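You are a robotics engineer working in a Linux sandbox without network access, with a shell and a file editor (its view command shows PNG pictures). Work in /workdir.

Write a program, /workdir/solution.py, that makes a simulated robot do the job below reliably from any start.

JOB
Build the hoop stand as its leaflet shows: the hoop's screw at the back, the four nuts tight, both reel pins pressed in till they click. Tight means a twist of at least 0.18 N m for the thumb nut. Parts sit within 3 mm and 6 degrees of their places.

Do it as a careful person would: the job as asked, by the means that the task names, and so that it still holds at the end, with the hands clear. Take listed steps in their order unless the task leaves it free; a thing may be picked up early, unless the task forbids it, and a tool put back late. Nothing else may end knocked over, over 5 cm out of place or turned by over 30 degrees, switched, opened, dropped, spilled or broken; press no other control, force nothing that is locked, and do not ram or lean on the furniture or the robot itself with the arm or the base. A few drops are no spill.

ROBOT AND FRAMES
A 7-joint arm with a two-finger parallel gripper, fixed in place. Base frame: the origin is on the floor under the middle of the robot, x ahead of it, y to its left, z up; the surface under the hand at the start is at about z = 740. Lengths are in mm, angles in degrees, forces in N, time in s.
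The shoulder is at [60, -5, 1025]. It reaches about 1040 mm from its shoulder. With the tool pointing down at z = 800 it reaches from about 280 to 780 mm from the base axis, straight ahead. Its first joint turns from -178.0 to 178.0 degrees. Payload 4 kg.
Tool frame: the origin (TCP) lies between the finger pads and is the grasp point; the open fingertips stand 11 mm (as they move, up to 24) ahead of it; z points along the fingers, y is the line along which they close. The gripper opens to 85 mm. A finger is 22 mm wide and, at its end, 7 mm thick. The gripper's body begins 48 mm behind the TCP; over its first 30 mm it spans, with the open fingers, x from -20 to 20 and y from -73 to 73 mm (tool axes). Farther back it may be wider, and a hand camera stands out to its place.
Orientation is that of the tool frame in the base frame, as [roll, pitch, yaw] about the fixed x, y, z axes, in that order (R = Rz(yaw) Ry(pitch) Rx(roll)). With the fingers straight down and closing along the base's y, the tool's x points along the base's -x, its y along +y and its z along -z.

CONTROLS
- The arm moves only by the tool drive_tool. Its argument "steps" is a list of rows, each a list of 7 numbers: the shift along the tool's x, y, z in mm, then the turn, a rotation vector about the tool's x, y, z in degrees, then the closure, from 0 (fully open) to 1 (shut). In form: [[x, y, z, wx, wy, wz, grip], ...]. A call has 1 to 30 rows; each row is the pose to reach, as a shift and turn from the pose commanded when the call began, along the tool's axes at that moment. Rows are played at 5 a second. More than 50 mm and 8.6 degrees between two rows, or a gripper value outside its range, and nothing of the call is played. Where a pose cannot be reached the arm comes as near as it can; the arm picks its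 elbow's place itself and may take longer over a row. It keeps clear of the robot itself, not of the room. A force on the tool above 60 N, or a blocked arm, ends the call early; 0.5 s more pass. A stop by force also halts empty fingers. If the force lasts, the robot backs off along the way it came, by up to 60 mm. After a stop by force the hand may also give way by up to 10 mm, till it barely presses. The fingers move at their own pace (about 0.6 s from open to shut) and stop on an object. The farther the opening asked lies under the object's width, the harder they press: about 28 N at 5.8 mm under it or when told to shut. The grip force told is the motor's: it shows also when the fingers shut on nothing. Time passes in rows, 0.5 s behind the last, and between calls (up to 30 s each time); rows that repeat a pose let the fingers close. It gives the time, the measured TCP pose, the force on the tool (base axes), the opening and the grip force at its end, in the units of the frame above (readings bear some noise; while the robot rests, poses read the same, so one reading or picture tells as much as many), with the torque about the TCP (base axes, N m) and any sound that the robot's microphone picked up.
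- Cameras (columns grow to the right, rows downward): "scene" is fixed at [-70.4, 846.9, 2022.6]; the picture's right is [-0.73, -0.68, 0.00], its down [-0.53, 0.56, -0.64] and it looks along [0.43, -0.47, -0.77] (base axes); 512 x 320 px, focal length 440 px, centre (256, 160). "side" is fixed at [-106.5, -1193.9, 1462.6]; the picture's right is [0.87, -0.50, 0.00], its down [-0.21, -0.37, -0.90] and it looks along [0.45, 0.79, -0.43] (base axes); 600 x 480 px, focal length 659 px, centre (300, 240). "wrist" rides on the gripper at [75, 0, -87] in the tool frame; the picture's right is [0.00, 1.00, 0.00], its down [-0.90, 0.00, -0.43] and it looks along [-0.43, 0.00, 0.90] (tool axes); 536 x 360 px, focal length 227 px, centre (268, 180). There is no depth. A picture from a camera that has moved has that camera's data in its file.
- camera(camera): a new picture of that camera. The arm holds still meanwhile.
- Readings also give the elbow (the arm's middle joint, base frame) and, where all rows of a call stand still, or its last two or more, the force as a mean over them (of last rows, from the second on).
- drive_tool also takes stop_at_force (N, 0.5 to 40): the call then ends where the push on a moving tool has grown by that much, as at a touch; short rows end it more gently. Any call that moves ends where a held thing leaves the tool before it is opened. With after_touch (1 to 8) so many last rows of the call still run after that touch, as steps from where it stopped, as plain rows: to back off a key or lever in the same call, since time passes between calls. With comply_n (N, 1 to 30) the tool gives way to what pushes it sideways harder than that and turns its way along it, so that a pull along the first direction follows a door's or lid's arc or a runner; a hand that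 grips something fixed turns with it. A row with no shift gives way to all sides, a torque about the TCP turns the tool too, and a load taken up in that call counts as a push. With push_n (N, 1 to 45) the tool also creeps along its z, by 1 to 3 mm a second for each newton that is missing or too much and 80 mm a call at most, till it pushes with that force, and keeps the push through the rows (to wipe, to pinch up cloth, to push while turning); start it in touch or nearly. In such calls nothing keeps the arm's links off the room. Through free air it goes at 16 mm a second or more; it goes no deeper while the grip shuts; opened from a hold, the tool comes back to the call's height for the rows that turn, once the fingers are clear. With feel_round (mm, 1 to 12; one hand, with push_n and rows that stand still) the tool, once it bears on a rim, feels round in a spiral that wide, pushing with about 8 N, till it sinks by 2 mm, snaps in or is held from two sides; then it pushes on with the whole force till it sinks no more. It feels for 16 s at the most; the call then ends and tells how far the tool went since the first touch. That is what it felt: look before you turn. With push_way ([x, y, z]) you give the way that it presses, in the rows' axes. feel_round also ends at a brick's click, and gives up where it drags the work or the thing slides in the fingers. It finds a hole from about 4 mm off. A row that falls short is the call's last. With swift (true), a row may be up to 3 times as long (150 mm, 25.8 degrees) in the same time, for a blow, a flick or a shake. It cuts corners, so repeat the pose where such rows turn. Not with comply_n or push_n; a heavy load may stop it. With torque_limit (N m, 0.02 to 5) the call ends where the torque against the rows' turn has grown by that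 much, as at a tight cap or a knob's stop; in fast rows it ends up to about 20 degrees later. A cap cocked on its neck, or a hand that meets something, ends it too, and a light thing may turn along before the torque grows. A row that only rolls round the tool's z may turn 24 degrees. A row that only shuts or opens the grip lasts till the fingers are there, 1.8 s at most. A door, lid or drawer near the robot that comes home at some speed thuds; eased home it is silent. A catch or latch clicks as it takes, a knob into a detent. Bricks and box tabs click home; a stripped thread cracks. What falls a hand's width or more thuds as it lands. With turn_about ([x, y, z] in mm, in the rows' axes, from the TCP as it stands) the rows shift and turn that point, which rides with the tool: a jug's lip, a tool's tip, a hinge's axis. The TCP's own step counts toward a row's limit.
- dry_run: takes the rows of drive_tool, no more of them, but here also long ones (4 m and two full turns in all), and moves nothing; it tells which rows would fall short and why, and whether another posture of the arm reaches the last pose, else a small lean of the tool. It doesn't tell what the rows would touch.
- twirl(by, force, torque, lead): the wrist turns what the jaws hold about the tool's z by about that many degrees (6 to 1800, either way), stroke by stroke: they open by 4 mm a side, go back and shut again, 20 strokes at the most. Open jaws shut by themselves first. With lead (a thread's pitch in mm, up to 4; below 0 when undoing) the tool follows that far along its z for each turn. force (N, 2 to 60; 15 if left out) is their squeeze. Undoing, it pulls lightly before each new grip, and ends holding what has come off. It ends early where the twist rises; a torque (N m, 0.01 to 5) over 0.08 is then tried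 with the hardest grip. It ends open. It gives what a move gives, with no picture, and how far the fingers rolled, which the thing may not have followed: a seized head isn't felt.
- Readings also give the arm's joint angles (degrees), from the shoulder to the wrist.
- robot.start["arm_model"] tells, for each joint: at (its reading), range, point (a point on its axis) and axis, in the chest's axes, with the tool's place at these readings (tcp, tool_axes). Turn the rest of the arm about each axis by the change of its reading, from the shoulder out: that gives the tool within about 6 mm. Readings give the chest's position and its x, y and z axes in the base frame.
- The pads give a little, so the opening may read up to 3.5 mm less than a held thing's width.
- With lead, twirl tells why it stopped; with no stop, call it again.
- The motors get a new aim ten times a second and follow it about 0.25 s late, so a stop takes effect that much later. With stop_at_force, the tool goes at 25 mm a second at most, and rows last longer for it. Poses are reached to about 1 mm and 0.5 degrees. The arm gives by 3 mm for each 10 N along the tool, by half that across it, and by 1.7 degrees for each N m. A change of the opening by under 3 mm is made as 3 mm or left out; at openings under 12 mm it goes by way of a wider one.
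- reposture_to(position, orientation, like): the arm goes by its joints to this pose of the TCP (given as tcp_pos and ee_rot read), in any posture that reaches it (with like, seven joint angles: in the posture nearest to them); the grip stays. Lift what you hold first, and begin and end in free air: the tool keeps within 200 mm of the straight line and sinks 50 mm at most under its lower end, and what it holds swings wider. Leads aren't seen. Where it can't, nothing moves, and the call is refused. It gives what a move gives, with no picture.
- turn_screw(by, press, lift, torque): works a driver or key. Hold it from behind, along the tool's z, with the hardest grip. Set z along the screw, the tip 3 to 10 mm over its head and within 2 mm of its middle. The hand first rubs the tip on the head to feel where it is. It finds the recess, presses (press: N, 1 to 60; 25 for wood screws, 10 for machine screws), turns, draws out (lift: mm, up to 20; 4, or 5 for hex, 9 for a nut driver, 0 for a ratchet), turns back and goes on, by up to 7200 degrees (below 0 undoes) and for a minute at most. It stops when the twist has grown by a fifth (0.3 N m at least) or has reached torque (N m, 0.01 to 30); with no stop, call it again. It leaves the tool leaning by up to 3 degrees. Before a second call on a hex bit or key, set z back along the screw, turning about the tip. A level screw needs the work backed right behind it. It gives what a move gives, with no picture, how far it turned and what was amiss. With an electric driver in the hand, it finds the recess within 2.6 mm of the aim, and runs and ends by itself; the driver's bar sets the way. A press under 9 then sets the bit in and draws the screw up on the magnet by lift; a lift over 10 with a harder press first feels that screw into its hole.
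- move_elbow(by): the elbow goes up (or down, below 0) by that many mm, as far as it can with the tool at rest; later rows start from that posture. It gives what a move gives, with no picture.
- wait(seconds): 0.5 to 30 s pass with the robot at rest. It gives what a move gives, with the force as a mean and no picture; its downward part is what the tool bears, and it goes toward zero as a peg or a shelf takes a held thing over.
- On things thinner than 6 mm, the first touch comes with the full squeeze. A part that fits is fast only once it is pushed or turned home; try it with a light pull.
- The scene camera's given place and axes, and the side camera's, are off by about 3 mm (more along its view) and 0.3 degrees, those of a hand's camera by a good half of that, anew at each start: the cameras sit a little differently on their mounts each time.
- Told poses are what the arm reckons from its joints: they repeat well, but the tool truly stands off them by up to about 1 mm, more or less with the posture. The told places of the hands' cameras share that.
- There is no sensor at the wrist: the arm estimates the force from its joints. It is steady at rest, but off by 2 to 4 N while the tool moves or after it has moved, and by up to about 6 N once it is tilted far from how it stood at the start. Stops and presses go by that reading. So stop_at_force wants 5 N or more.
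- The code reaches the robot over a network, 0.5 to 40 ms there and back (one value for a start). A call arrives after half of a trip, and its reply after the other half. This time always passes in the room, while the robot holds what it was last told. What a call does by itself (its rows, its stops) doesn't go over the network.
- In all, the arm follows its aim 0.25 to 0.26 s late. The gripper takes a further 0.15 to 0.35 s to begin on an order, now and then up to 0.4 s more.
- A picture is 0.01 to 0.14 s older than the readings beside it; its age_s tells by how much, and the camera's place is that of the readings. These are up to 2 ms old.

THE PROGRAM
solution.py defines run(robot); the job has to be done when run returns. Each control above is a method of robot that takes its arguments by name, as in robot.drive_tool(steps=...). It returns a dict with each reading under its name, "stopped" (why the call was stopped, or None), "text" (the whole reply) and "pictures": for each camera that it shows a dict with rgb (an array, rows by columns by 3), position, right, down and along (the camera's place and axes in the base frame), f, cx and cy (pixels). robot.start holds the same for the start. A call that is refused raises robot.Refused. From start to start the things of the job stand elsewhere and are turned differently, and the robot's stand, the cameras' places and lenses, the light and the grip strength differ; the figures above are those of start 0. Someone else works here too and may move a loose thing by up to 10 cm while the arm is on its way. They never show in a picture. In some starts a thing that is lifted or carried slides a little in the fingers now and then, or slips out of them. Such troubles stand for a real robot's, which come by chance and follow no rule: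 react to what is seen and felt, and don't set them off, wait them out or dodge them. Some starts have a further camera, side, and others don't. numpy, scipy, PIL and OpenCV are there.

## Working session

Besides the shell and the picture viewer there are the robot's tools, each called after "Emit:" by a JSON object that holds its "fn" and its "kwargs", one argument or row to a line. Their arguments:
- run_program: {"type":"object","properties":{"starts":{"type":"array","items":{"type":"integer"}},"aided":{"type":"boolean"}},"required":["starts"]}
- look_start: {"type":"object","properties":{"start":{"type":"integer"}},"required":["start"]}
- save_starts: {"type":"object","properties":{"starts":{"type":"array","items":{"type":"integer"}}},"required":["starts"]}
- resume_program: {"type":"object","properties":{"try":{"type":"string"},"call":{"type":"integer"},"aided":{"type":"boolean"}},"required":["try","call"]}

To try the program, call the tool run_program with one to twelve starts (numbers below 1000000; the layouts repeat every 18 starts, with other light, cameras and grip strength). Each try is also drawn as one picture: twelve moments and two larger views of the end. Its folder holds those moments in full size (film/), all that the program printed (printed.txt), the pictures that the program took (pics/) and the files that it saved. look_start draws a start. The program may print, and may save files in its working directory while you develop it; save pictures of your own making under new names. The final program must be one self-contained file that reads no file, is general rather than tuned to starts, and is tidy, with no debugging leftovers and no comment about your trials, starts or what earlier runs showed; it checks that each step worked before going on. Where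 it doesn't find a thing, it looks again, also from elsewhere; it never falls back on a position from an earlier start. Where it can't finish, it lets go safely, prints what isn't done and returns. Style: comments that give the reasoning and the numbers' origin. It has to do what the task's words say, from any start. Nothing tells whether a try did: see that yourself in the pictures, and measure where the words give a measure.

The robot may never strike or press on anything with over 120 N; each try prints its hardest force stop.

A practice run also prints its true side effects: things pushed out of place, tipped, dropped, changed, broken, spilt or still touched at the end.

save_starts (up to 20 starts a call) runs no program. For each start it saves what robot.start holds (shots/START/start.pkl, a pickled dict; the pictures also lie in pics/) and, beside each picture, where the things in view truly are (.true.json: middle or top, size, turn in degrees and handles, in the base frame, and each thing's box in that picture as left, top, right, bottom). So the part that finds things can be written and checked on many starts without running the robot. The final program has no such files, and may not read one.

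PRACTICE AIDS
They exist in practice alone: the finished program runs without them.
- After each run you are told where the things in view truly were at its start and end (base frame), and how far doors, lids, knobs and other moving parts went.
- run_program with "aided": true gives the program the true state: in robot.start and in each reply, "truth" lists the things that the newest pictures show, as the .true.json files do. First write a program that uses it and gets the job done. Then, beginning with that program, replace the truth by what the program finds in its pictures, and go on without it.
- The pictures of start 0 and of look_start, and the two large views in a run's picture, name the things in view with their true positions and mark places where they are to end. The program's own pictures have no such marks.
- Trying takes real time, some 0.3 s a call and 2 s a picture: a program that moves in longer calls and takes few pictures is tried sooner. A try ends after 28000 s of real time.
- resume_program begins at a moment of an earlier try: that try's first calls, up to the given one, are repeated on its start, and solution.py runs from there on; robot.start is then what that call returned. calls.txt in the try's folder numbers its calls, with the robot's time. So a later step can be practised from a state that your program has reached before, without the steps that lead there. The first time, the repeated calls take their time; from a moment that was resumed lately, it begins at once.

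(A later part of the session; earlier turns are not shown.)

```bash
cd /workdir && ls && wc -l src/* && cat mk.sh && cat src/a_geom.py src/a_zdev.py src/b_parts.py
```

```text
dev.py
elib.py
last.sh
mk.sh
mont.py
old
pics
runs
shots
solution.py
src
start0
t1.py
t2.py
t3.py
tools_common.py
v
   98 src/a_geom.py
   11 src/a_zdev.py
  131 src/b_parts.py
  208 src/c_view.py
  223 src/d_world.py
  671 total
#!/bin/bash
cat src/*.py "$@" > solution.py
"""Builds the hoop stand in the order of its leaflet.

The hand camera surveys the table and keeps a model of every thing on it. Each part is gripped
where that model leaves room, measured again in the fingers over its place, and lowered by feel.
Lengths are in mm, angles in degrees, forces in N.
"""
import functools
import itertools

import cv2
import numpy as np
from scipy.spatial.transform import Rotation

TABLE = 740.0
UP = np.array([0.0, 0.0, 1.0])


class Trouble(Exception):
    """A step went wrong; it is worth a fresh look and another try."""


class Impasse(Exception):
    """The job cannot go on."""


# ---------------------------------------------------------------- geometry

def rot(vector):
    """Rotation matrix of a rotation vector."""
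    return cv2.Rodrigues(np.radians(np.asarray(vector, float)))[0]


def rotvec(matrix):
    return Rotation.from_matrix(matrix).as_rotvec(degrees=True)


def wrap(angle, period=360.0):
    return (angle + period / 2) % period - period / 2


def heading(angle):
    angle = np.radians(angle)
    return np.stack([np.cos(angle), np.sin(angle), 0 * angle], -1)


def bearing(vector):
    return float(np.degrees(np.arctan2(vector[1], vector[0])))


def apart(a, b):
    """Distance between two places as seen from above."""
    return float(np.hypot(a[0] - b[0], a[1] - b[1]))


class Pose:
    """A rigid frame: origin p, and axes in the columns of R."""

    def __init__(self, p, R=None):
        self.p = np.array(p, float)
        self.R = np.eye(3) if R is None else np.array(R, float)

    @staticmethod
    def flat(x, y, z, yaw=0.0):
        return Pose([x, y, z], rot([0, 0, yaw]))

    def __call__(self, points):
        return np.asarray(points, float) @ self.R.T + self.p

    def __matmul__(self, other):
        return Pose(self(other.p), self.R @ other.R)

    def inverse(self):
        return Pose(-self.R.T @ self.p, self.R.T)

    def shifted(self, by):
        return Pose(self.p + by, self.R)

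    def stepped(self, step):
        """This frame after a shift and a turn (six numbers) along its own axes."""
        return self @ Pose(step[:3], rot(step[3:]))

    def step_to(self, other):
        between = self.inverse() @ other
        return np.r_[between.p, rotvec(between.R)]

    def gap(self, other):
        """Distance and angle to another frame."""
        step = self.step_to(other)
        return np.linalg.norm(step[:3]), np.linalg.norm(step[3:])

    @property
    def yaw(self):
        return bearing(self.R[:, 0])

    @property
    def lean(self):
        """Angle between the frame's z and the vertical."""
        return float(np.degrees(np.arccos(np.clip(self.R[2, 2], -1, 1))))
import sys, pickle, time  #DEV
LOG = [sys.stdout]  #DEV
CLOCK = [0.0]  #DEV
def fmt(x):  #DEV
    if isinstance(x, Pose): return '<%.1f %.1f %.1f y%.1f l%.1f>' % (*x.p, x.yaw, x.lean)  #DEV
    if isinstance(x, np.ndarray): return '[' + ' '.join('%.2f' % v for v in x.ravel()) + ']'  #DEV
    if isinstance(x, (float, np.floating)): return '%.2f' % x  #DEV
    return str(x)  #DEV
def note(*x):  #DEV
    if LOG[0]: print('%.0f' % CLOCK[0], *map(fmt, x), file=LOG[0], flush=True)  #DEV
MERITS = []  #DEV


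# ---------------------------------------------------------------- shapes of the parts

class Solid:
    """An upright prism in a part's frame: round, perhaps with a bore, or oblong with these half sides."""

    def __init__(self, colour, low, high, radius=0.0, bore=0.0, half=None, at=(0, 0)):
        self.colour, self.low, self.high, self.radius, self.bore = colour, low, high, radius, bore
        self.half, self.at = half, np.r_[at, 0.0]
        if half is None:
            self.outward = heading(np.linspace(0, 360, max(24, int(1.6 * radius)), endpoint=False))
            self.rim = self.corners = self.at + radius * self.outward
            self.inner = self.at + bore * self.outward
            if bore:
                self.rim, self.outward = np.vstack([self.rim, self.inner]), np.vstack([self.outward, -self.outward])
        else:
            sides = [(angle, along) for angle in (0, 90, 180, 270)
                     for length in [half[angle % 180 == 0]] for along in np.linspace(-length, length, int(length / 2) + 4)[1:-1]]
            angles, along = np.array(sides).T
            self.outward = heading(angles)
            self.rim = self.at + self.outward * np.r_[half, 0] + heading(angles + 90) * along[:, None]
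            self.corners = self.at + np.array([[1, 1, 0], [-1, 1, 0], [-1, -1, 0], [1, -1, 0]]) * np.r_[half, 0]

    def distance(self, points):
        """From each point to the surface; below zero inside."""
        x, y, z = np.moveaxis(points - self.at, -1, 0)
        gaps = [np.maximum(self.low - z, z - self.high)]
        if self.half is not None:
            gaps += [np.abs(x) - self.half[0], np.abs(y) - self.half[1]]
        else:
            r = np.hypot(x, y)
            gaps.append(np.maximum(r - self.radius, self.bore - r) if self.bore else r - self.radius)
        return np.linalg.norm(np.maximum(gaps, 0), axis=0) + np.minimum(np.max(gaps, 0), 0)

    def ends(self, plan):
        return np.array([plan + self.low * UP, plan + self.high * UP])

    def outline(self, eye):
        """Rows of (point, way out of the material, way along the edge) on the outline seen from eye.

        An edge belongs to the outline where just one of its two faces is turned to the eye.
        """
        facing = ((eye - self.rim) * self.outward).sum(1) > 0
        rows = []
        for z, side in ((self.high, 1), (self.low, -1)):
            rim = np.stack([self.rim + z * UP, self.outward + side * UP, np.cross(UP, self.outward)], 1)
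            rows += list(rim[facing != (side * (eye[2] - z) > 0)])
        if self.half is None and apart(eye, self.at) > self.radius:
            spread = np.degrees(np.arccos(self.radius / apart(eye, self.at)))
            for way in heading(bearing(eye - self.at) + np.array([spread, -spread])):
                rows += [[self.at + self.radius * way + z * UP, way, UP] for z in np.arange(self.low + 2, self.high - 1, 2.5)]
        return np.reshape(rows, (-1, 3, 3))


class Kind:
    """A kind of thing: its solids, the holes (x, y, z, radius) in its top, and how it is handled.

    period: the turn about its z after which it looks the same, 0 if it is round. mark: a colour
    that tells it from others. grip: width and height of the place to pinch, and the height under
    which the fingertips may not go. wall: for a ring, the radius of that place and its bearings.
    tilt: how far the hand may lean when it puts the part in. lying: its pose on its side.
    """

    def __init__(self, name, solids, holes=(), count=1, period=0, mark=None, grip=None, wall=None,
                 tilt=0, lying=None, reversible=False):
        self.name, self.solids, self.count, self.period, self.mark = name, solids, count, period, mark
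        self.grip, self.wall, self.tilt, self.lying, self.reversible = grip, wall, tilt, lying, reversible
        self.holes = [Solid(None, z, z, radius, at=(x, y)) for x, y, z, radius in holes]
        self.colours = sorted({solid.colour for solid in solids if solid.colour})
        self.colour = "+".join(self.colours)
        self.height = max(solid.high for solid in solids if solid.colour)
        self.middle = UP * self.height / 2
        self.points = np.vstack([end for solid in solids for end in solid.ends(solid.corners)])
        self.size = np.linalg.norm(self.points - self.middle, axis=1).max()

    def distance(self, points, colours=None):
        return np.min([solid.distance(points) for solid in self.solids if colours is None or solid.colour in colours], 0)


def on_side(height, radius, slope=0.0):
    """A round part lying along x with its foot ahead, the axis sloping down from the foot."""
    R = rot([0, -90 - slope, 0])
    return Pose(UP * radius - R[:, 2] * height, R)


def ring(name, colour, bore, hole, wall, rim=()):
    solids = [Solid(colour, 0, 9, 74, bore), *rim] + [Solid(colour, 0, 9, 14, at=lug) for lug in LUGS]
    return Kind(name, solids, [(*lug, 9, hole) for lug in LUGS], period=90, grip=(74 - bore, 4, 2), tilt=26,
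                wall=(wall, [side + off for side in (0, 90, 180, 270) for off in (0, -14, 14)]))


def reel(colour):
    solids = [Solid("wood", 0, 4, 16), Solid(colour, 4, 38, 15.5), Solid("wood", 38, 42, 16)]
    return Kind(colour + " reel", solids, [(0, 0, 42, 3.8)], mark=colour, grip=(32, 30, 8), tilt=21,
                lying=on_side(21, 16), reversible=True)


# The kit's sizes, measured in close pictures. In the base's frame x runs toward the reels and y
# to the back. The rods are 6 thick; they are given as 10 so that no point of the hand misses them.
LUGS = [(60, 60), (-60, -60), (-60, 60), (60, -60)]
MIDDLE = np.array([-40, 0])
RODS = MIDDLE + LUGS
BACK_HOLE, MIDDLE_HOLE, RECESS = (100, 62), (100, 8), (100, -56)

# The leaflet is known by its foot, at y = 0; it leans back by 29 degrees, here as six steps.
LEAFLET = Kind("leaflet", [Solid("other", 0, 2, half=(210, 30), at=(0, 30))]
               + [Solid(None, 0, 45 * k + 45, half=(210, 120 - 12.5 * k), at=(0, 120 + 12.5 * k)) for k in range(6)],
               period=360)
BASE = Kind("base", [Solid("wood", 0, 22, half=(135, 95))] + [Solid(None, 22, 123, 5, at=rod) for rod in RODS],
            [(*BACK_HOLE, 22, 3.26), (*MIDDLE_HOLE, 22, 3.26), (*RECESS, 22, 23)], period=180)
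BLOCK = Kind("pin block", [Solid("wood", 0, 20, half=(50, 25))], [(-25, 0, 20, 3.6), (25, 0, 20, 3.6)], period=180)
SEAT = ring("seat ring", "cream", 55.5, 3.55, 64.75, [Solid("cream", 0, 13, 74, 68.4)])
CLAMP = ring("clamp ring", "teal", 58.5, 3.65, 66.25)
HOOP = Kind("hoop", [Solid("wood", 0, 16, 66, 62), Solid("wood", 2, 16, 62, 58), Solid("cream", 1, 2, 58),
                     Solid("brass", 4, 12, half=(3, 6), at=(-7, 72)), Solid("brass", 4, 12, half=(3, 6), at=(7, 72)),
                     Solid("brass", 6, 10, half=(4.2, 3.4), at=(16, 73))], period=360, mark="brass",
            grip=(8, 10, 6), wall=(62, range(135, 406, 15)), tilt=26)
PILLAR = Kind("pillar", [Solid("wood", 0, 55, 12)], [(0, 0, 55, 3.45)], count=4, grip=(24, 44, 8), tilt=11,
              lying=on_side(27.5, 12), reversible=True)
NUT = Kind("thumb nut", [Solid("brass", 0, 14, 12.5)], [(0, 0, 14, 3.1)], count=4, grip=(25, 7, 2), tilt=3,
           lying=on_side(7, 12.5), reversible=True)
PIN = Kind("reel pin", [Solid("cream", 0, 10, 3), Solid("cream", 10, 20, 9), Solid("cream", 20, 70, 3)], count=2,
           grip=(6, 32, 22), tilt=50, lying=on_side(20, 9, 7))
GREEN, PURPLE = reel("green"), reel("purple")
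CUSHION = Kind("pincushion", [Solid("wood", 0, 22, 22)]
               + [Solid("red", 22, 22 + z, 21 * np.sqrt(1 - (z / 18) ** 2)) for z in (3, 7, 11, 14, 16.5)],
               mark="red", grip=(44, 20, 13), tilt=21, lying=on_side(11, 22))

# Large things are looked for first, so that their pixels cannot be taken for small ones.
KINDS = [BASE, LEAFLET, HOOP, SEAT, CLAMP, BLOCK, CUSHION, GREEN, PURPLE, PILLAR, NUT, PIN]
```

```bash
cd /workdir && cat src/c_view.py
```

```text
# ---------------------------------------------------------------- pictures

# Colours as (log R/G, log B/G) less those of the green mat, which takes out the light's cast
# and the exposure: middle and spread of each, measured on the parts.
COLOURS = {
    "mat": ((0.0, 0.0), (0.06, 0.06)),
    "cream": ((0.2, 0.02), (0.05, 0.07)),
    "wood": ((0.41, -0.25), (0.11, 0.11)),
    "teal": ((-0.5, 0.09), (0.2, 0.08)),
    "green": ((-0.24, -0.28), (0.12, 0.11)),
    "purple": ((0.66, 0.58), (0.25, 0.22)),
    "red": ((0.85, 0.01), (0.22, 0.09)),
    "brass": ((0.39, -0.85), (0.16, 0.2)),
}

# The left finger's outline in the hand camera's picture at four openings, from the knuckle over
# the tip (eighth point) and down the pad's near edge; then the palm's.
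FINGER_OUTLINES = {
    0: [32, 360, 186, 255, 202, 252, 232, 255, 238, 243, 247, 208, 257, 199, 267, 199, 267, 240, 265, 285, 260, 360],
    25: [20, 360, 150, 255, 166, 252, 195, 255, 206, 243, 222, 208, 233, 199, 244, 199, 234, 240, 233, 285, 233, 360],
    51: [5, 360, 112, 263, 128, 259, 158, 261, 175, 247, 196, 212, 208, 202, 220, 202, 200, 246, 200, 295, 207, 360],
    85: [-60, 360, 40, 286, 60, 283, 92, 283, 120, 267, 156, 223, 169, 212, 183, 212, 147, 266, 150, 308, 168, 360],
}
PALM_OUTLINE = [(165, 360), (205, 326), (268, 326), (268, 360)]


def hand_mask(shape, opening, holding):
    """1 where the hand camera sees past the hand, with 4 px to spare for the camera's seat."""
    finger = np.array([np.interp(opening, list(FINGER_OUTLINES), column)
                       for column in zip(*FINGER_OUTLINES.values())]).reshape(-1, 2)
    pad = np.vstack([finger[7:], finger[:6:-1] + [(20, 0), (20, 40), (18, 44), (9, 34)]])
    mask = np.ones(shape, np.uint8)
    for outline in [finger, PALM_OUTLINE] + ([] if holding else [pad]):
        cv2.fillPoly(mask, [np.int32(outline)], 0)
    return cv2.erode(mask & mask[:, ::-1], np.ones((9, 9), np.uint8)).astype(np.float32)


def mat_tone(views):
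    """Tone of the mat: the commonest pale green in these pictures."""
    tones = np.vstack([view.tone[view.clear > 0][::5] for view in views])
    green = -tones[:, 0] - tones[:, 1]
    tones = tones[(green > 0.14) & (green < 0.5) & (tones[:, 2] > 4.2)]
    if len(tones) < 500:
        raise Impasse("the green mat is not in sight")
    counts, reds, blues = np.histogram2d(tones[:, 0], tones[:, 1], 100, [[-0.6, 0.4]] * 2)
    red, blue = np.unravel_index(cv2.GaussianBlur(counts, (0, 0), 1.5).argmax(), counts.shape)
    return np.median(tones[np.abs(tones[:, :2] - [reds[red], blues[blue]]).max(1) < 0.06], 0)


class View:
    """A picture with its camera's place and a map of each colour; `opening` is for the hand camera."""

    def __init__(self, picture, opening=None, holding=False):
        axes = np.array([picture[key] for key in ("right", "down", "along")], float).T
        self.camera = self.told = Pose(picture["position"], Rotation.from_matrix(axes).as_matrix())
        self.f = picture["f"]
        self.centre = np.array([picture["cx"], picture["cy"]]) - 0.5
        self.rgb = picture["rgb"].astype(np.float32)
        self.shape = self.rgb.shape[:2]
        self.clear = np.ones(self.shape, np.float32) if opening is None else hand_mask(self.shape, opening, holding)
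        # log R/G, log B/G and log brightness; the 6 keeps black from blowing up.
        level = np.log(cv2.GaussianBlur(self.rgb, (0, 0), 0.7) + 6)
        self.tone = np.dstack([level[..., 0] - level[..., 1], level[..., 2] - level[..., 1], level.mean(2)])
        self.maps = {}

    def sort_colours(self, mat):
        tone = self.tone - mat
        misfit = np.array([(((tone[..., :2] - np.float32(middle)) / np.float32(spread)) ** 2).sum(2)
                           for middle, spread in COLOURS.values()])
        best = np.where(misfit.min(0) < 9, misfit.argmin(0), -1)
        self.maps = {name: (best == i).astype(np.float32) for i, name in enumerate(COLOURS)}
        self.maps["cream"] *= tone[..., 2] > -0.6
        self.maps["other"] = 1 - self.maps["mat"]

    def colour(self, name):
        """1 where this colour is the likeliest, 0 elsewhere. Names may be joined by '+'."""
        if name not in self.maps:
            self.maps[name] = np.max([self.maps[key] for key in name.split("+")], 0)
        return self.maps[name]

    def project(self, points, camera=None):
        camera = camera or self.camera
        local = (np.asarray(points, float) - camera.p) @ camera.R
        return np.clip(self.centre + self.f * local[..., :2] / np.maximum(local[..., 2:], 1.0), -9999, 9999)

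    def plane(self, corner, step, z):
        """Homography from the cells of a level grid at height z to pixels."""
        lens = np.array([[self.f, 0, self.centre[0]], [0, self.f, self.centre[1]], [0, 0, 1]])
        return lens @ self.camera.R.T @ np.column_stack([[step, 0, 0], [0, step, 0], np.r_[corner, z] - self.camera.p])

    def silhouette(self, kind, pose, colour=None):
        """1 on the pixels that the thing covers, or its solids of one colour do."""
        mask = np.zeros(self.shape, np.uint8)
        for solid in kind.solids:
            if colour in (None, solid.colour):
                outlines = [cv2.convexHull(np.float32(self.project(pose(solid.ends(solid.corners))).reshape(-1, 2)))]
                if solid.bore:
                    through = cv2.intersectConvexConvex(*map(cv2.convexHull, np.float32(self.project(pose(solid.ends(solid.inner))))))[1]
                    outlines += [] if through is None else [through]
                cv2.fillPoly(mask, [np.int32(outline * 16) for outline in outlines], 1, shift=4)
        return mask

    def sight(self, kind, pose):
        """The share of the thing's outline that is in the picture and not behind the hand."""
        return float(sample(self.clear, self.project(pose(kind.points))[None]).mean())


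def sample(image, pixels, method=cv2.INTER_LINEAR):
    """Values of an image at a two-dimensional array of pixels; 0 outside it."""
    pixels = pixels.astype(np.float32)
    return cv2.remap(image, pixels[..., 0], pixels[..., 1], method)


# ---------------------------------------------------------------- fitting outlines

def find_edges(view, camera, kind, pose, window, lenient):
    """Looks for each point of a thing's outline and holes within `window` px of where it should be.

    Returns the points that are in sight, their normals in the picture, the pixels at which the
    edge was found, and whether it was. An outline has the solid's colour on its inner side only
    (if lenient, a strong edge may have it on both); a hole is darker than the face round it.
    """
    eye = pose.inverse()(camera.p)
    groups = [(colour, np.vstack([solid.outline(eye) for solid in kind.solids if solid.colour == colour]))
              for colour in kind.colours]
    groups += [(None, np.stack([hole.rim + hole.high * UP, -hole.outward, np.cross(UP, hole.outward)], 1))
               for hole in kind.holes if eye[2] - hole.high > 0.4 * apart(eye, hole.at)]
    # Profiles across the edge run in quarter pixels; `gap` samples (1.75 px) is clear of the blur.
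    gap = 7
    offsets = np.arange(-int(4 * window) - gap, int(4 * window) + gap + 1) / 4
    results = []
    for colour, rows in groups:
        points, outward, along = rows.swapaxes(0, 1)
        pixels = view.project(pose(points), camera)
        tangent = view.project(pose(points + 0.1 * along), camera) - pixels
        normal = tangent[:, ::-1] * [1, -1] / (np.linalg.norm(tangent, axis=1)[:, None] + 1e-9)
        normal *= np.sign(((view.project(pose(points + 0.1 * outward), camera) - pixels) * normal).sum(1))[:, None]
        grid = pixels[:, None] + offsets[None, :, None] * normal[:, None]
        seen = sample(view.clear, grid).min(1) > 0.99
        profile = cv2.GaussianBlur(sample(view.rgb, grid, cv2.INTER_CUBIC), (0, 1), 2.0, sigmaY=1e-3)
        slope = np.gradient(profile, axis=1)[:, gap:-gap] * 4
        if colour is None:
            strength, gate = np.maximum(-slope.sum(2) / np.sqrt(3), 0), 1.0
        else:
            change = profile[:, 2 * gap:] - profile[:, :-2 * gap]
            strength = np.maximum((slope * change).sum(2) / (np.linalg.norm(change, axis=2) + 1e-6), 0)
            own = sample(view.colour(colour), grid)
            gate = own[:, :-2 * gap] * (1 - (0.6 if lenient else 1.0) * own[:, 2 * gap:])
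            seen &= sample(view.silhouette(kind, pose, colour), (view.project(pose(points)) + 1.7 * normal)[None])[0] == 0
        peak = np.zeros(strength.shape, bool)
        peak[:, 1:-1] = (strength[:, 1:-1] >= strength[:, :-2]) & (strength[:, 1:-1] > strength[:, 2:])
        merit = strength * gate * peak * np.exp(-0.5 * (offsets[gap:-gap] / window) ** 2)
        best, index = np.clip(merit.argmax(1), 1, merit.shape[1] - 2), np.arange(len(points))
        left, middle, right = (strength[index, best + k] for k in (-1, 0, 1))
        offset = offsets[gap + best] + np.clip((right - left) / (4 * middle - 2 * left - 2 * right + 1e-6), -1, 1) / 4
        found = merit[index, best] > 2.0
        results.append((points[seen], normal[seen], (pixels + offset[:, None] * normal)[seen], found[seen]))
    return [np.concatenate(column) for column in zip(*results)]


class Fit:
    """A thing's pose, the share and the count of its edge points in sight that agree with it."""

    def __init__(self, pose, share=0.0, count=0, mount=None):
        self.pose, self.share, self.count, self.mount = pose, share, count, mount


def fit_edges(views, kind, pose, leeway, windows=(4, 2.5, 1.5, 1.5), frame=None, lenient=False, calibrate=False):
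    """Moves a thing until its edges lie on those in the pictures.

    leeway: how far the pose may be off along and about the axes of `frame`, by default level axes
    at the thing's middle. With calibrate, the camera's seat on the hand is fitted as well; its
    leeway is what the task gives for it.
    """
    frame = frame or Pose(pose(kind.middle))
    inside = frame.inverse() @ pose
    leeway = np.r_[leeway, np.array([1.8, 1.8, 3.0, 0.2, 0.2, 0.2]) * calibrate]
    free = np.flatnonzero(leeway)
    state = np.zeros(12)

    def placed(state):
        return (frame.stepped(state[:6]) @ inside,
                [view.told.stepped(state[6:]) if calibrate else view.camera for view in views])

    def misses(state):
        now, cameras = placed(state)
        return np.concatenate([((view.project(now(points), camera) - pixels) * normal).sum(1)
                               for view, camera, (points, normal, pixels, _) in zip(views, cameras, marks)])

    if not views:
        return Fit(pose)
    for window in windows:
        now, cameras = placed(state)
        marks = [find_edges(view, camera, kind, now, window, lenient) for view, camera in zip(views, cameras)]
        found = np.concatenate([mark[3] for mark in marks])
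        if found.sum() < 8:
            return Fit(pose)
        for softness in (window, window / 2, window / 4):
            miss = misses(state)
            slopes = np.array([(misses(state + 0.01 * np.eye(12)[i]) - miss) / 0.01 for i in free]).T
            # Neighbouring points share their errors, so each counts as if it were 0.7 px off.
            weight = found / (1 + (miss / softness) ** 2) ** 2 / 0.7 ** 2
            normal = slopes.T @ (weight[:, None] * slopes) + np.diag(leeway[free] ** -2.0)
            state[free] -= np.linalg.solve(normal, slopes.T @ (weight * miss) + state[free] / leeway[free] ** 2)
    good = found & (np.abs(misses(state)) < 0.8)
    return Fit(placed(state)[0], float(good.mean()), int(good.sum()), state[6:])
```

```bash
cd /workdir && cat src/d_world.py
```

```text
# ---------------------------------------------------------------- the things on the table

STEP = 2.5  # cell of the plans of the table; about a pixel of a survey picture
HALF_TURN = Pose.flat(0, 0, 0, 180)


class Thing:
    """One thing on the table. A lost one keeps its last pose, so that the hand still avoids it."""

    def __init__(self, kind, pose):
        self.kind, self.pose, self.lost, self.place = kind, pose, False, None

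    @property
    def middle(self):
        return self.pose(self.kind.middle)


class Chart:
    """Pictures laid over each other on level planes: they agree only where a surface really is."""

    def __init__(self, views, corner, size):
        self.views, self.corner, self.size = views, np.array(corner, float), size
        x, y = np.meshgrid(corner[0] + STEP * np.arange(size[0]), corner[1] + STEP * np.arange(size[1]))
        self.weights = [np.float32(300 ** 2 / ((x - eye[0]) ** 2 + (y - eye[1]) ** 2 + (TABLE - eye[2]) ** 2))
                        for eye in (view.camera.p for view in views)]
        self.unexplained = [view.clear.copy() for view in views]

    def explain(self, thing):
        """Sets aside the pixels that a known thing accounts for."""
        for view, unexplained in zip(self.views, self.unexplained):
            if thing.kind is LEAFLET:
                covered = view.silhouette(LEAFLET, thing.pose)
            else:
                covered = view.silhouette(thing.kind, thing.pose) * view.colour(thing.kind.colour)
            unexplained *= 1 - cv2.dilate(covered, np.ones((5, 5), np.uint8))

    def layer(self, colour, z):
        """For each cell at height z, the share of the pictures that show this colour there.

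        A picture in which a known thing is in the way counts a quarter.
        """
        total = 0
        for view, weight, unexplained in zip(self.views, self.weights, self.unexplained):
            votes = np.dstack([view.colour(colour) * unexplained, 0.75 * unexplained + 0.25 * view.clear])
            total = total + weight[..., None] * cv2.warpPerspective(
                votes, view.plane(self.corner, STEP, z), self.size, flags=cv2.INTER_LINEAR | cv2.WARP_INVERSE_MAP)
        return total[..., 0] / (total[..., 1] + 0.01)

    def candidates(self, kind, rest, allowed):
        """The best few poses like `rest`, shifted and turned on the table, with their scores.

        A pose scores by the thing's colour within its cross-sections and by the lack of it round them.
        """
        lying = rest.lean > 45
        levels = [rest(kind.middle)[2]] if lying or kind.height < 30 else [rest.p[2] + 4, rest.p[2] + kind.height - 4]
        if kind is PIN and not lying:
            levels = [rest.p[2] + 17]
        layers = [self.layer(kind.colour, z) for z in levels]
        marks = self.layer(kind.mark, rest(kind.middle)[2]) if kind.mark else None
        reach = int((kind.size + 12) / STEP)
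        cells = np.stack(np.meshgrid(*[STEP * np.arange(-reach, reach + 1)] * 2, [0.0]), -1)[:, :, 0]
        period = (180 if kind.reversible else 360) if lying else kind.period
        best, turns = np.zeros(allowed.shape, np.float32), np.zeros(allowed.shape)
        for yaw in np.arange(0, max(period, 1), 5 if kind.size > 60 else 10):
            into = (Pose.flat(0, 0, 0, yaw) @ rest).inverse()
            score = 0
            for z, layer in zip(levels, layers):
                inside, depth = kind.distance(into(cells + z * UP), kind.colours) < 0.5, kind.distance(into(cells + z * UP))
                outside = (depth > 2.5) & (depth < 10)
                kernel = inside / inside.sum() - outside / outside.sum()
                score = score + cv2.filter2D(layer, -1, kernel, borderType=cv2.BORDER_CONSTANT) / len(levels)
            if kind.mark:
                inside = np.min([kind.distance(into(cells + z * UP), [kind.mark])
                                 for z in rest(kind.middle)[2] + np.array([0, 5])], 0) < 1
                marked = cv2.filter2D(marks, -1, inside / inside.sum(), borderType=cv2.BORDER_CONSTANT)
                score = score * np.minimum(marked / 0.1, 1) + 0.1 * marked
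            turns[score > best] = yaw
            best = np.maximum(best, score)
        best *= allowed
        for _ in range(3):
            row, column = np.unravel_index(best.argmax(), best.shape)
            if best[row, column] > 0.2:
                yield best[row, column], Pose.flat(*(self.corner + STEP * np.array([column, row])), 0, turns[row, column]) @ rest
            cv2.circle(best, (int(column), int(row)), int(0.6 * kind.size / STEP), 0, -1)


class World:
    """The table and what stands on it, kept up to date from the hand camera's pictures."""

    def __init__(self, views):
        self.things, self.mount, self.mat = [], np.zeros(6), mat_tone(views)
        for view in views:
            self.adopt(view)
        # The table is the hull of the largest patch of mat within the arm's reach.
        chart = Chart(views, (-700, -1200), (800, 960))
        mat = cv2.morphologyEx(np.uint8(chart.layer("mat", TABLE) > 0.4), cv2.MORPH_OPEN, np.ones((5, 5), np.uint8))
        patches = cv2.findContours(mat, cv2.RETR_EXTERNAL, cv2.CHAIN_APPROX_SIMPLE)[0]
        if not patches:
            raise Impasse("the table is not in sight")
        hull = cv2.convexHull(max(patches, key=cv2.contourArea))
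        left, top, *size = cv2.boundingRect(hull)
        self.corner, self.size = chart.corner + STEP * np.array([left - 2, top - 2]), (size[0] + 4, size[1] + 4)
        self.table = cv2.fillPoly(np.zeros(self.size[::-1], np.uint8), [hull - [left - 2, top - 2]], 1)

    def adopt(self, view):
        view.camera = view.told.stepped(self.mount)
        view.sort_colours(self.mat)
        return view

    def all(self, kind):
        return [thing for thing in self.things if thing.kind is kind]

    @property
    def base(self):
        return self.all(BASE)[0]

    def missing(self):
        return [kind for kind in KINDS if sum(not thing.lost for thing in self.all(kind)) < kind.count]

    def move(self, thing, pose):
        """Gives a thing its new pose; the parts that are built in go along with the base."""
        thing.pose, thing.lost = pose, False
        for part in self.things:
            if thing.kind is BASE and part.place is not None:
                part.pose = pose @ part.place

    def distances(self, points, skip=None):
        """For each solid that comes near, its distance from each of the points."""
        low, high = points.min(0) - 30, points.max(0) + 30
        for thing in self.things:
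            if thing is not skip and np.linalg.norm(np.clip(thing.middle, low, high) - thing.middle) < thing.kind.size:
                local = thing.pose.inverse()(points)
                yield from (solid.distance(local) for solid in thing.kind.solids)

    def rests(self, kind):
        """The ways in which a loose thing may rest, each with the cells in which it may."""
        def top_of(thing):
            plan = (thing.pose(thing.kind.solids[0].corners)[:, :2] - self.corner) / STEP
            return cv2.fillPoly(np.zeros_like(self.table), [np.int32(plan)], 1)

        grounds = [(TABLE, self.table)]
        if kind.grip and kind is not PILLAR:
            grounds += [(TABLE + BASE.height, top_of(base)) for base in self.all(BASE)]
        if kind is PIN:
            yield from ((Pose((TABLE + 10) * UP), top_of(block)) for block in self.all(BLOCK))
        for z, cells in grounds:
            if kind is not PIN:
                yield Pose(z * UP), cells
            if kind.lying:
                yield kind.lying.shifted(z * UP), cells

    @staticmethod
    def measure(views, kind, pose, leeway=5.0):
        """Fits a resting thing in the four pictures that show it best."""
        views = sorted((view for view in views if view.sight(kind, pose) > 0.3),
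                       key=lambda view: np.linalg.norm(view.camera.p - pose.p) / view.sight(kind, pose))[:4]
        turn = 6.0 if kind.period or pose.lean > 45 else 0.0
        return fit_edges(views, kind, pose, [leeway, leeway, 0, 0, 0, turn], (8, 4, 2, 1.5) if leeway > 2 else (3, 1.5))

    def search(self, views, kinds=KINDS):
        """Looks in these pictures for every thing of these kinds that is missing."""
        chart = Chart(views, self.corner, self.size)
        for view, unexplained in zip(views, chart.unexplained):
            unexplained *= cv2.warpPerspective(self.table, view.plane(self.corner, STEP, TABLE), view.shape[::-1])
        for thing in self.things:
            if not thing.lost:
                chart.explain(thing)
        for kind in kinds:
            while kind in self.missing():
                found = [self.judge(views, kind, score, pose) for rest, cells in self.rests(kind)
                         for score, pose in chart.candidates(kind, rest, cells)]
                merit, pose = max(found, key=lambda pair: pair[0], default=(0, None))
                note('found', kind.name, [round(float(m), 2) for m, _ in found], pose); MERITS.append((kind.name, [round(float(m), 2) for m, p in found if p is pose or apart(p.p, pose.p) < 15]))  #DEV
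                if merit < 0.3:
                    break
                if len(self.all(kind)) < kind.count:
                    self.things.append(Thing(kind, pose))
                    thing = self.things[-1]
                else:
                    thing = min((old for old in self.all(kind) if old.lost), key=lambda old: apart(old.pose.p, pose.p))
                self.move(thing, pose)
                chart.explain(thing)

    def judge(self, views, kind, score, pose):
        """Merit and exact pose of a candidate."""
        if kind is LEAFLET:
            return score, pose
        if kind is BASE and self.all(BASE) and self.base.pose.gap(pose)[1] > 90:
            pose = pose @ HALF_TURN
        fit = self.measure(views, kind, pose)
        middle = fit.pose(kind.middle)
        if any(other.kind.distance(other.pose.inverse()(middle)) < 0 for other in self.things if not other.lost):
            return 0.0, pose
        # Only pins are laid out on their sides; anything else is taken as fallen on clear evidence alone.
        return np.sqrt(score * fit.share) * (0.9 if pose.lean > 45 and kind is not PIN else 1.0), fit.pose

    def review(self, view, held=None):
        """Marks as lost whatever has left bare mat behind, and looks for it in the same picture."""
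        for thing in self.things:
            if thing is not held and thing.place is None and thing.kind is not LEAFLET:
                covered = np.max([view.silhouette(thing.kind, thing.pose, colour) for colour in thing.kind.colours], 0)
                covered = cv2.erode(covered, np.ones((3, 3), np.uint8)) * view.clear
                bare = (covered * view.colour("mat")).sum() / max(covered.sum(), 1)
                if covered.sum() > 100 and bare > (0.05 if thing.kind is BASE else 0.45):
                    note('lost', thing.kind.name, thing.pose, bare)  #DEV
                    thing.lost = True
        if self.missing():
            self.search([view])

    def calibrate(self, views):
        """Finds the camera's seat on the hand from pictures of the base with the hand turned several ways.

        These close pictures also tell, by the holes, which way round the base stands.
        """
        fit = max((fit_edges(views, BASE, pose, [3, 3, 0.5, 0, 0, 1], (6, 3, 2, 1.5), calibrate=True)
                   for pose in (self.base.pose, self.base.pose @ HALF_TURN)), key=lambda way: way.count)
        note('calibrate', fit.pose, fit.share, fit.mount)  #DEV
        if fit.share > 0.4:
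            self.mount = fit.mount
            self.move(self.base, Pose([*fit.pose.p[:2], TABLE], fit.pose.R))
        return fit.share > 0.4
```

```bash
cd /workdir && cat dev.py t3.py && cat old/src_v1/d_arm.py
```

```text
import glob,pickle,os,json,time,numpy as np,cv2
for f in sorted(glob.glob('/workdir/src/*.py')): exec(compile(open(f).read(),f,'exec'),globals())
from tools_common import load,truth,save,lp
np.set_printoptions(precision=2,suppress=True,linewidth=200)
def pic(run,n):
    P=json.load(open(f'{run}/pics/{n:03d}_wrist.json')); P['rgb']=cv2.imread(f'{run}/pics/{n:03d}_wrist.png')[...,::-1].copy(); return P
PAL={'mat':(0,110,60),'cream':(255,255,220),'wood':(170,100,40),'teal':(0,200,220),'green':(0,255,0),'purple':(200,0,255),'red':(255,0,0),'brass':(255,220,0)}
def labels(v):
    im=np.zeros(v.rgb.shape,np.uint8)
    for k,c in PAL.items(): im[v.colour(k)>0]=c
    im[v.clear==0]//=2
    return im
def draw(v,items,sc=3,window=1.5,lenient=False,crop=None):
    im=cv2.resize(np.clip(v.rgb*(.6+.6*v.clear[...,None]),0,255).astype(np.uint8),None,fx=sc,fy=sc,interpolation=cv2.INTER_CUBIC)
    for kind,pose in items:
        pts,n,px,f=find_edges(v,v.camera,kind,pose,window,lenient)
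        if not len(pts): continue
        for a,b,ok in zip(v.project(pose(pts)),px,f):
            good=ok and np.linalg.norm(a-b)<.8
            cv2.circle(im,tuple(np.round(((a+.5)*sc-.5)*16).astype(int).tolist()),16,(0,255,0) if good else (255,0,0),-1,cv2.LINE_AA,4)
    if crop:
        c=v.project(items[0][1](items[0][0].middle))*sc; im=cv2.getRectSubPix(im,(crop,crop),tuple(map(float,c)))
    return im
def tile(ims,c,path='/workdir/v/a.png'):
    H=max(i.shape[0] for i in ims);W=max(i.shape[1] for i in ims)
    ims=[cv2.copyMakeBorder(np.ascontiguousarray(i),0,H-i.shape[0],0,W-i.shape[1],0) for i in ims]
    while len(ims)%c: ims.append(ims[0]*0)
    save(path,np.vstack([np.hstack(ims[i:i+c]) for i in range(0,len(ims),c)]))
SURVEYS={int(d.split('start')[1])%18:d for d in sorted(glob.glob('/workdir/runs/02[12]_start*')) if os.path.exists(d+'/c3.pkl')}
def survey(l): return [lp(f'{SURVEYS[l]}/{n}.pkl')['P'] for n in [f's{i}' for i in range(8)]+[f'c{i}' for i in range(4)] if os.path.exists(f'{SURVEYS[l]}/{n}.pkl')]
from dev import *
import sys
NAMES={'hoop stand base':BASE,'seat ring':SEAT,'embroidery hoop':HOOP,'clamp ring':CLAMP,'stand pillar':PILLAR,'purple floss reel':PURPLE,'green floss reel':GREEN,'pincushion':CUSHION,'thumb nut':NUT,'reel pin':PIN}
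def build(l):
    V=[View(P,85) for P in survey(l)]; W=World(V[:8]); W.search(V[:8],[BASE]); 
    W.calibrate([W.adopt(v) for v in V[8:]]); W.search([W.adopt(v) for v in V]); return W,V
if __name__=='__main__':
  L=[int(a) for a in sys.argv[1:]] or sorted(SURVEYS)
  if len(L)>1: LOG[0]=None
  ims=[]
  for l in L:
    t0=time.time(); W,V=build(l); out=[]
    for t in lp(SURVEYS[l]+'/truth.pkl'):
        k=NAMES[t['name']]; c=[(apart(x.pose(k.middle+[0,6*(k is HOOP),0]),t['centre']),wrap(x.pose.yaw-t['yaw'],360 if k is BASE else k.period or 1e-9),x.pose.lean) for x in W.all(k)]
        e=min(c) if c else (99,0,0)
        if e[0]>2.5 or abs(e[1])>2.5 or abs(e[2]-t['tilt'])>3: out.append((k.name,np.round(e,1).tolist()))
    print(l,'%.0fs'%(time.time()-t0),[k.name for k in W.missing()],out,W.mount,flush=True)
    ch=Chart(V[:8],W.corner,W.size); im=np.dstack([ch.layer(c,745) for c in('other','mat','cream')]); im=np.uint8(im*[120,90,255])
    for x in W.things:
        for s in x.kind.solids[:3]:
            cv2.polylines(im,[cv2.convexHull(np.int32((x.pose(s.ends(s.corners)).reshape(-1,3)[:,:2]-W.corner)/STEP))],True,(255,255,0),1)
    ims.append(cv2.resize(im,None,fx=.75,fy=.75,interpolation=cv2.INTER_AREA) if len(L)>1 else im)
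    pickle.dump([(x.kind.name,x.pose.p,x.pose.R) for x in W.things]+[(W.corner,W.size,W.table)],open(f'v/world{l}.pkl','wb'))
  tile(ims,min(len(L),6))
  for k in KINDS: print(k.name,np.sort([max(m) for n,m in MERITS if n==k.name and m])[[0,1,2,-1] if len(L)>2 else 0])

# ---------------------------------------------------------------- the arm

def tool(place, yaw, tilt=0.0):
    """The tool pointing down with its camera side toward yaw, the fingers leaning that way by tilt."""
    side = heading(yaw)
    return Pose(place, np.column_stack([side, np.cross(-UP, side), -UP]) @ rot([0, tilt, 0]))


class Chain:
    """The arm's joints, for telling what it can reach with its elbow straight up."""

    def __init__(self, start):
        model, chest = start["arm_model"], np.array(start["chest position"])
        self.at, self.range = np.array(model["at"]), np.array(model["range"])
        self.points = np.array(model["point"]) + chest
        self.axes = np.array([axis / np.linalg.norm(axis) for axis in model["axis"]])
        self.tool = Pose(model["tcp"] + chest, Rotation.from_matrix(np.array(model["tool_axes"]).T).as_matrix())
        self.foot = self.points[0] * [1, 1, 0]

    def azimuth(self, place):
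        return bearing(np.asarray(place[:2]) - self.foot[:2])

    def radius(self, place):
        return apart(place, self.foot)

    def forward(self, angles):
        link, points, axes = Pose(np.zeros(3)), [], []
        for point, axis, turn in zip(self.points, self.axes, angles - self.at):
            points.append(link(point))
            axes.append(link.R @ axis)
            R = rot(axis * turn)
            link = link @ Pose(point - R @ point, R)
        return link @ self.tool, np.array(points), np.array(axes)

    def solve(self, pose, near=None):
        """Joint angles for this pose with the third joint near 0, or None."""
        if near is None:
            azimuth = self.azimuth(pose.p - 310 * pose.R[:, 2])
            near = [azimuth, 40, 0, 80, 0, 60, wrap(bearing(pose.R[:, 1]) + 90 - azimuth)]
        angles = np.array(near, float)
        low, high = self.range[:, 0] + 1.5, self.range[:, 1] - 1.5
        low[3] = 14
        for _ in range(40):
            now, points, axes = self.forward(angles)
            error = np.r_[(pose.p - now.p) / 300, cv2.Rodrigues(pose.R @ now.R.T)[0].ravel()]
            slopes = np.vstack([np.cross(axes, now.p - points).T / 300, axes.T, 0.03 * np.eye(7)[2]])
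            wanted = np.r_[error, -0.03 * np.radians(angles[2])]
            step = np.degrees(np.linalg.solve(slopes.T @ slopes + 1e-4 * np.eye(7), slopes.T @ wanted))
            moved = np.clip(angles + step * min(1, 20 / (np.abs(step).max() + 1e-9)), low, high) - angles
            angles += moved
            if np.abs(moved).max() < 0.05:
                break
        return angles if np.linalg.norm(error) < 0.004 else None
```

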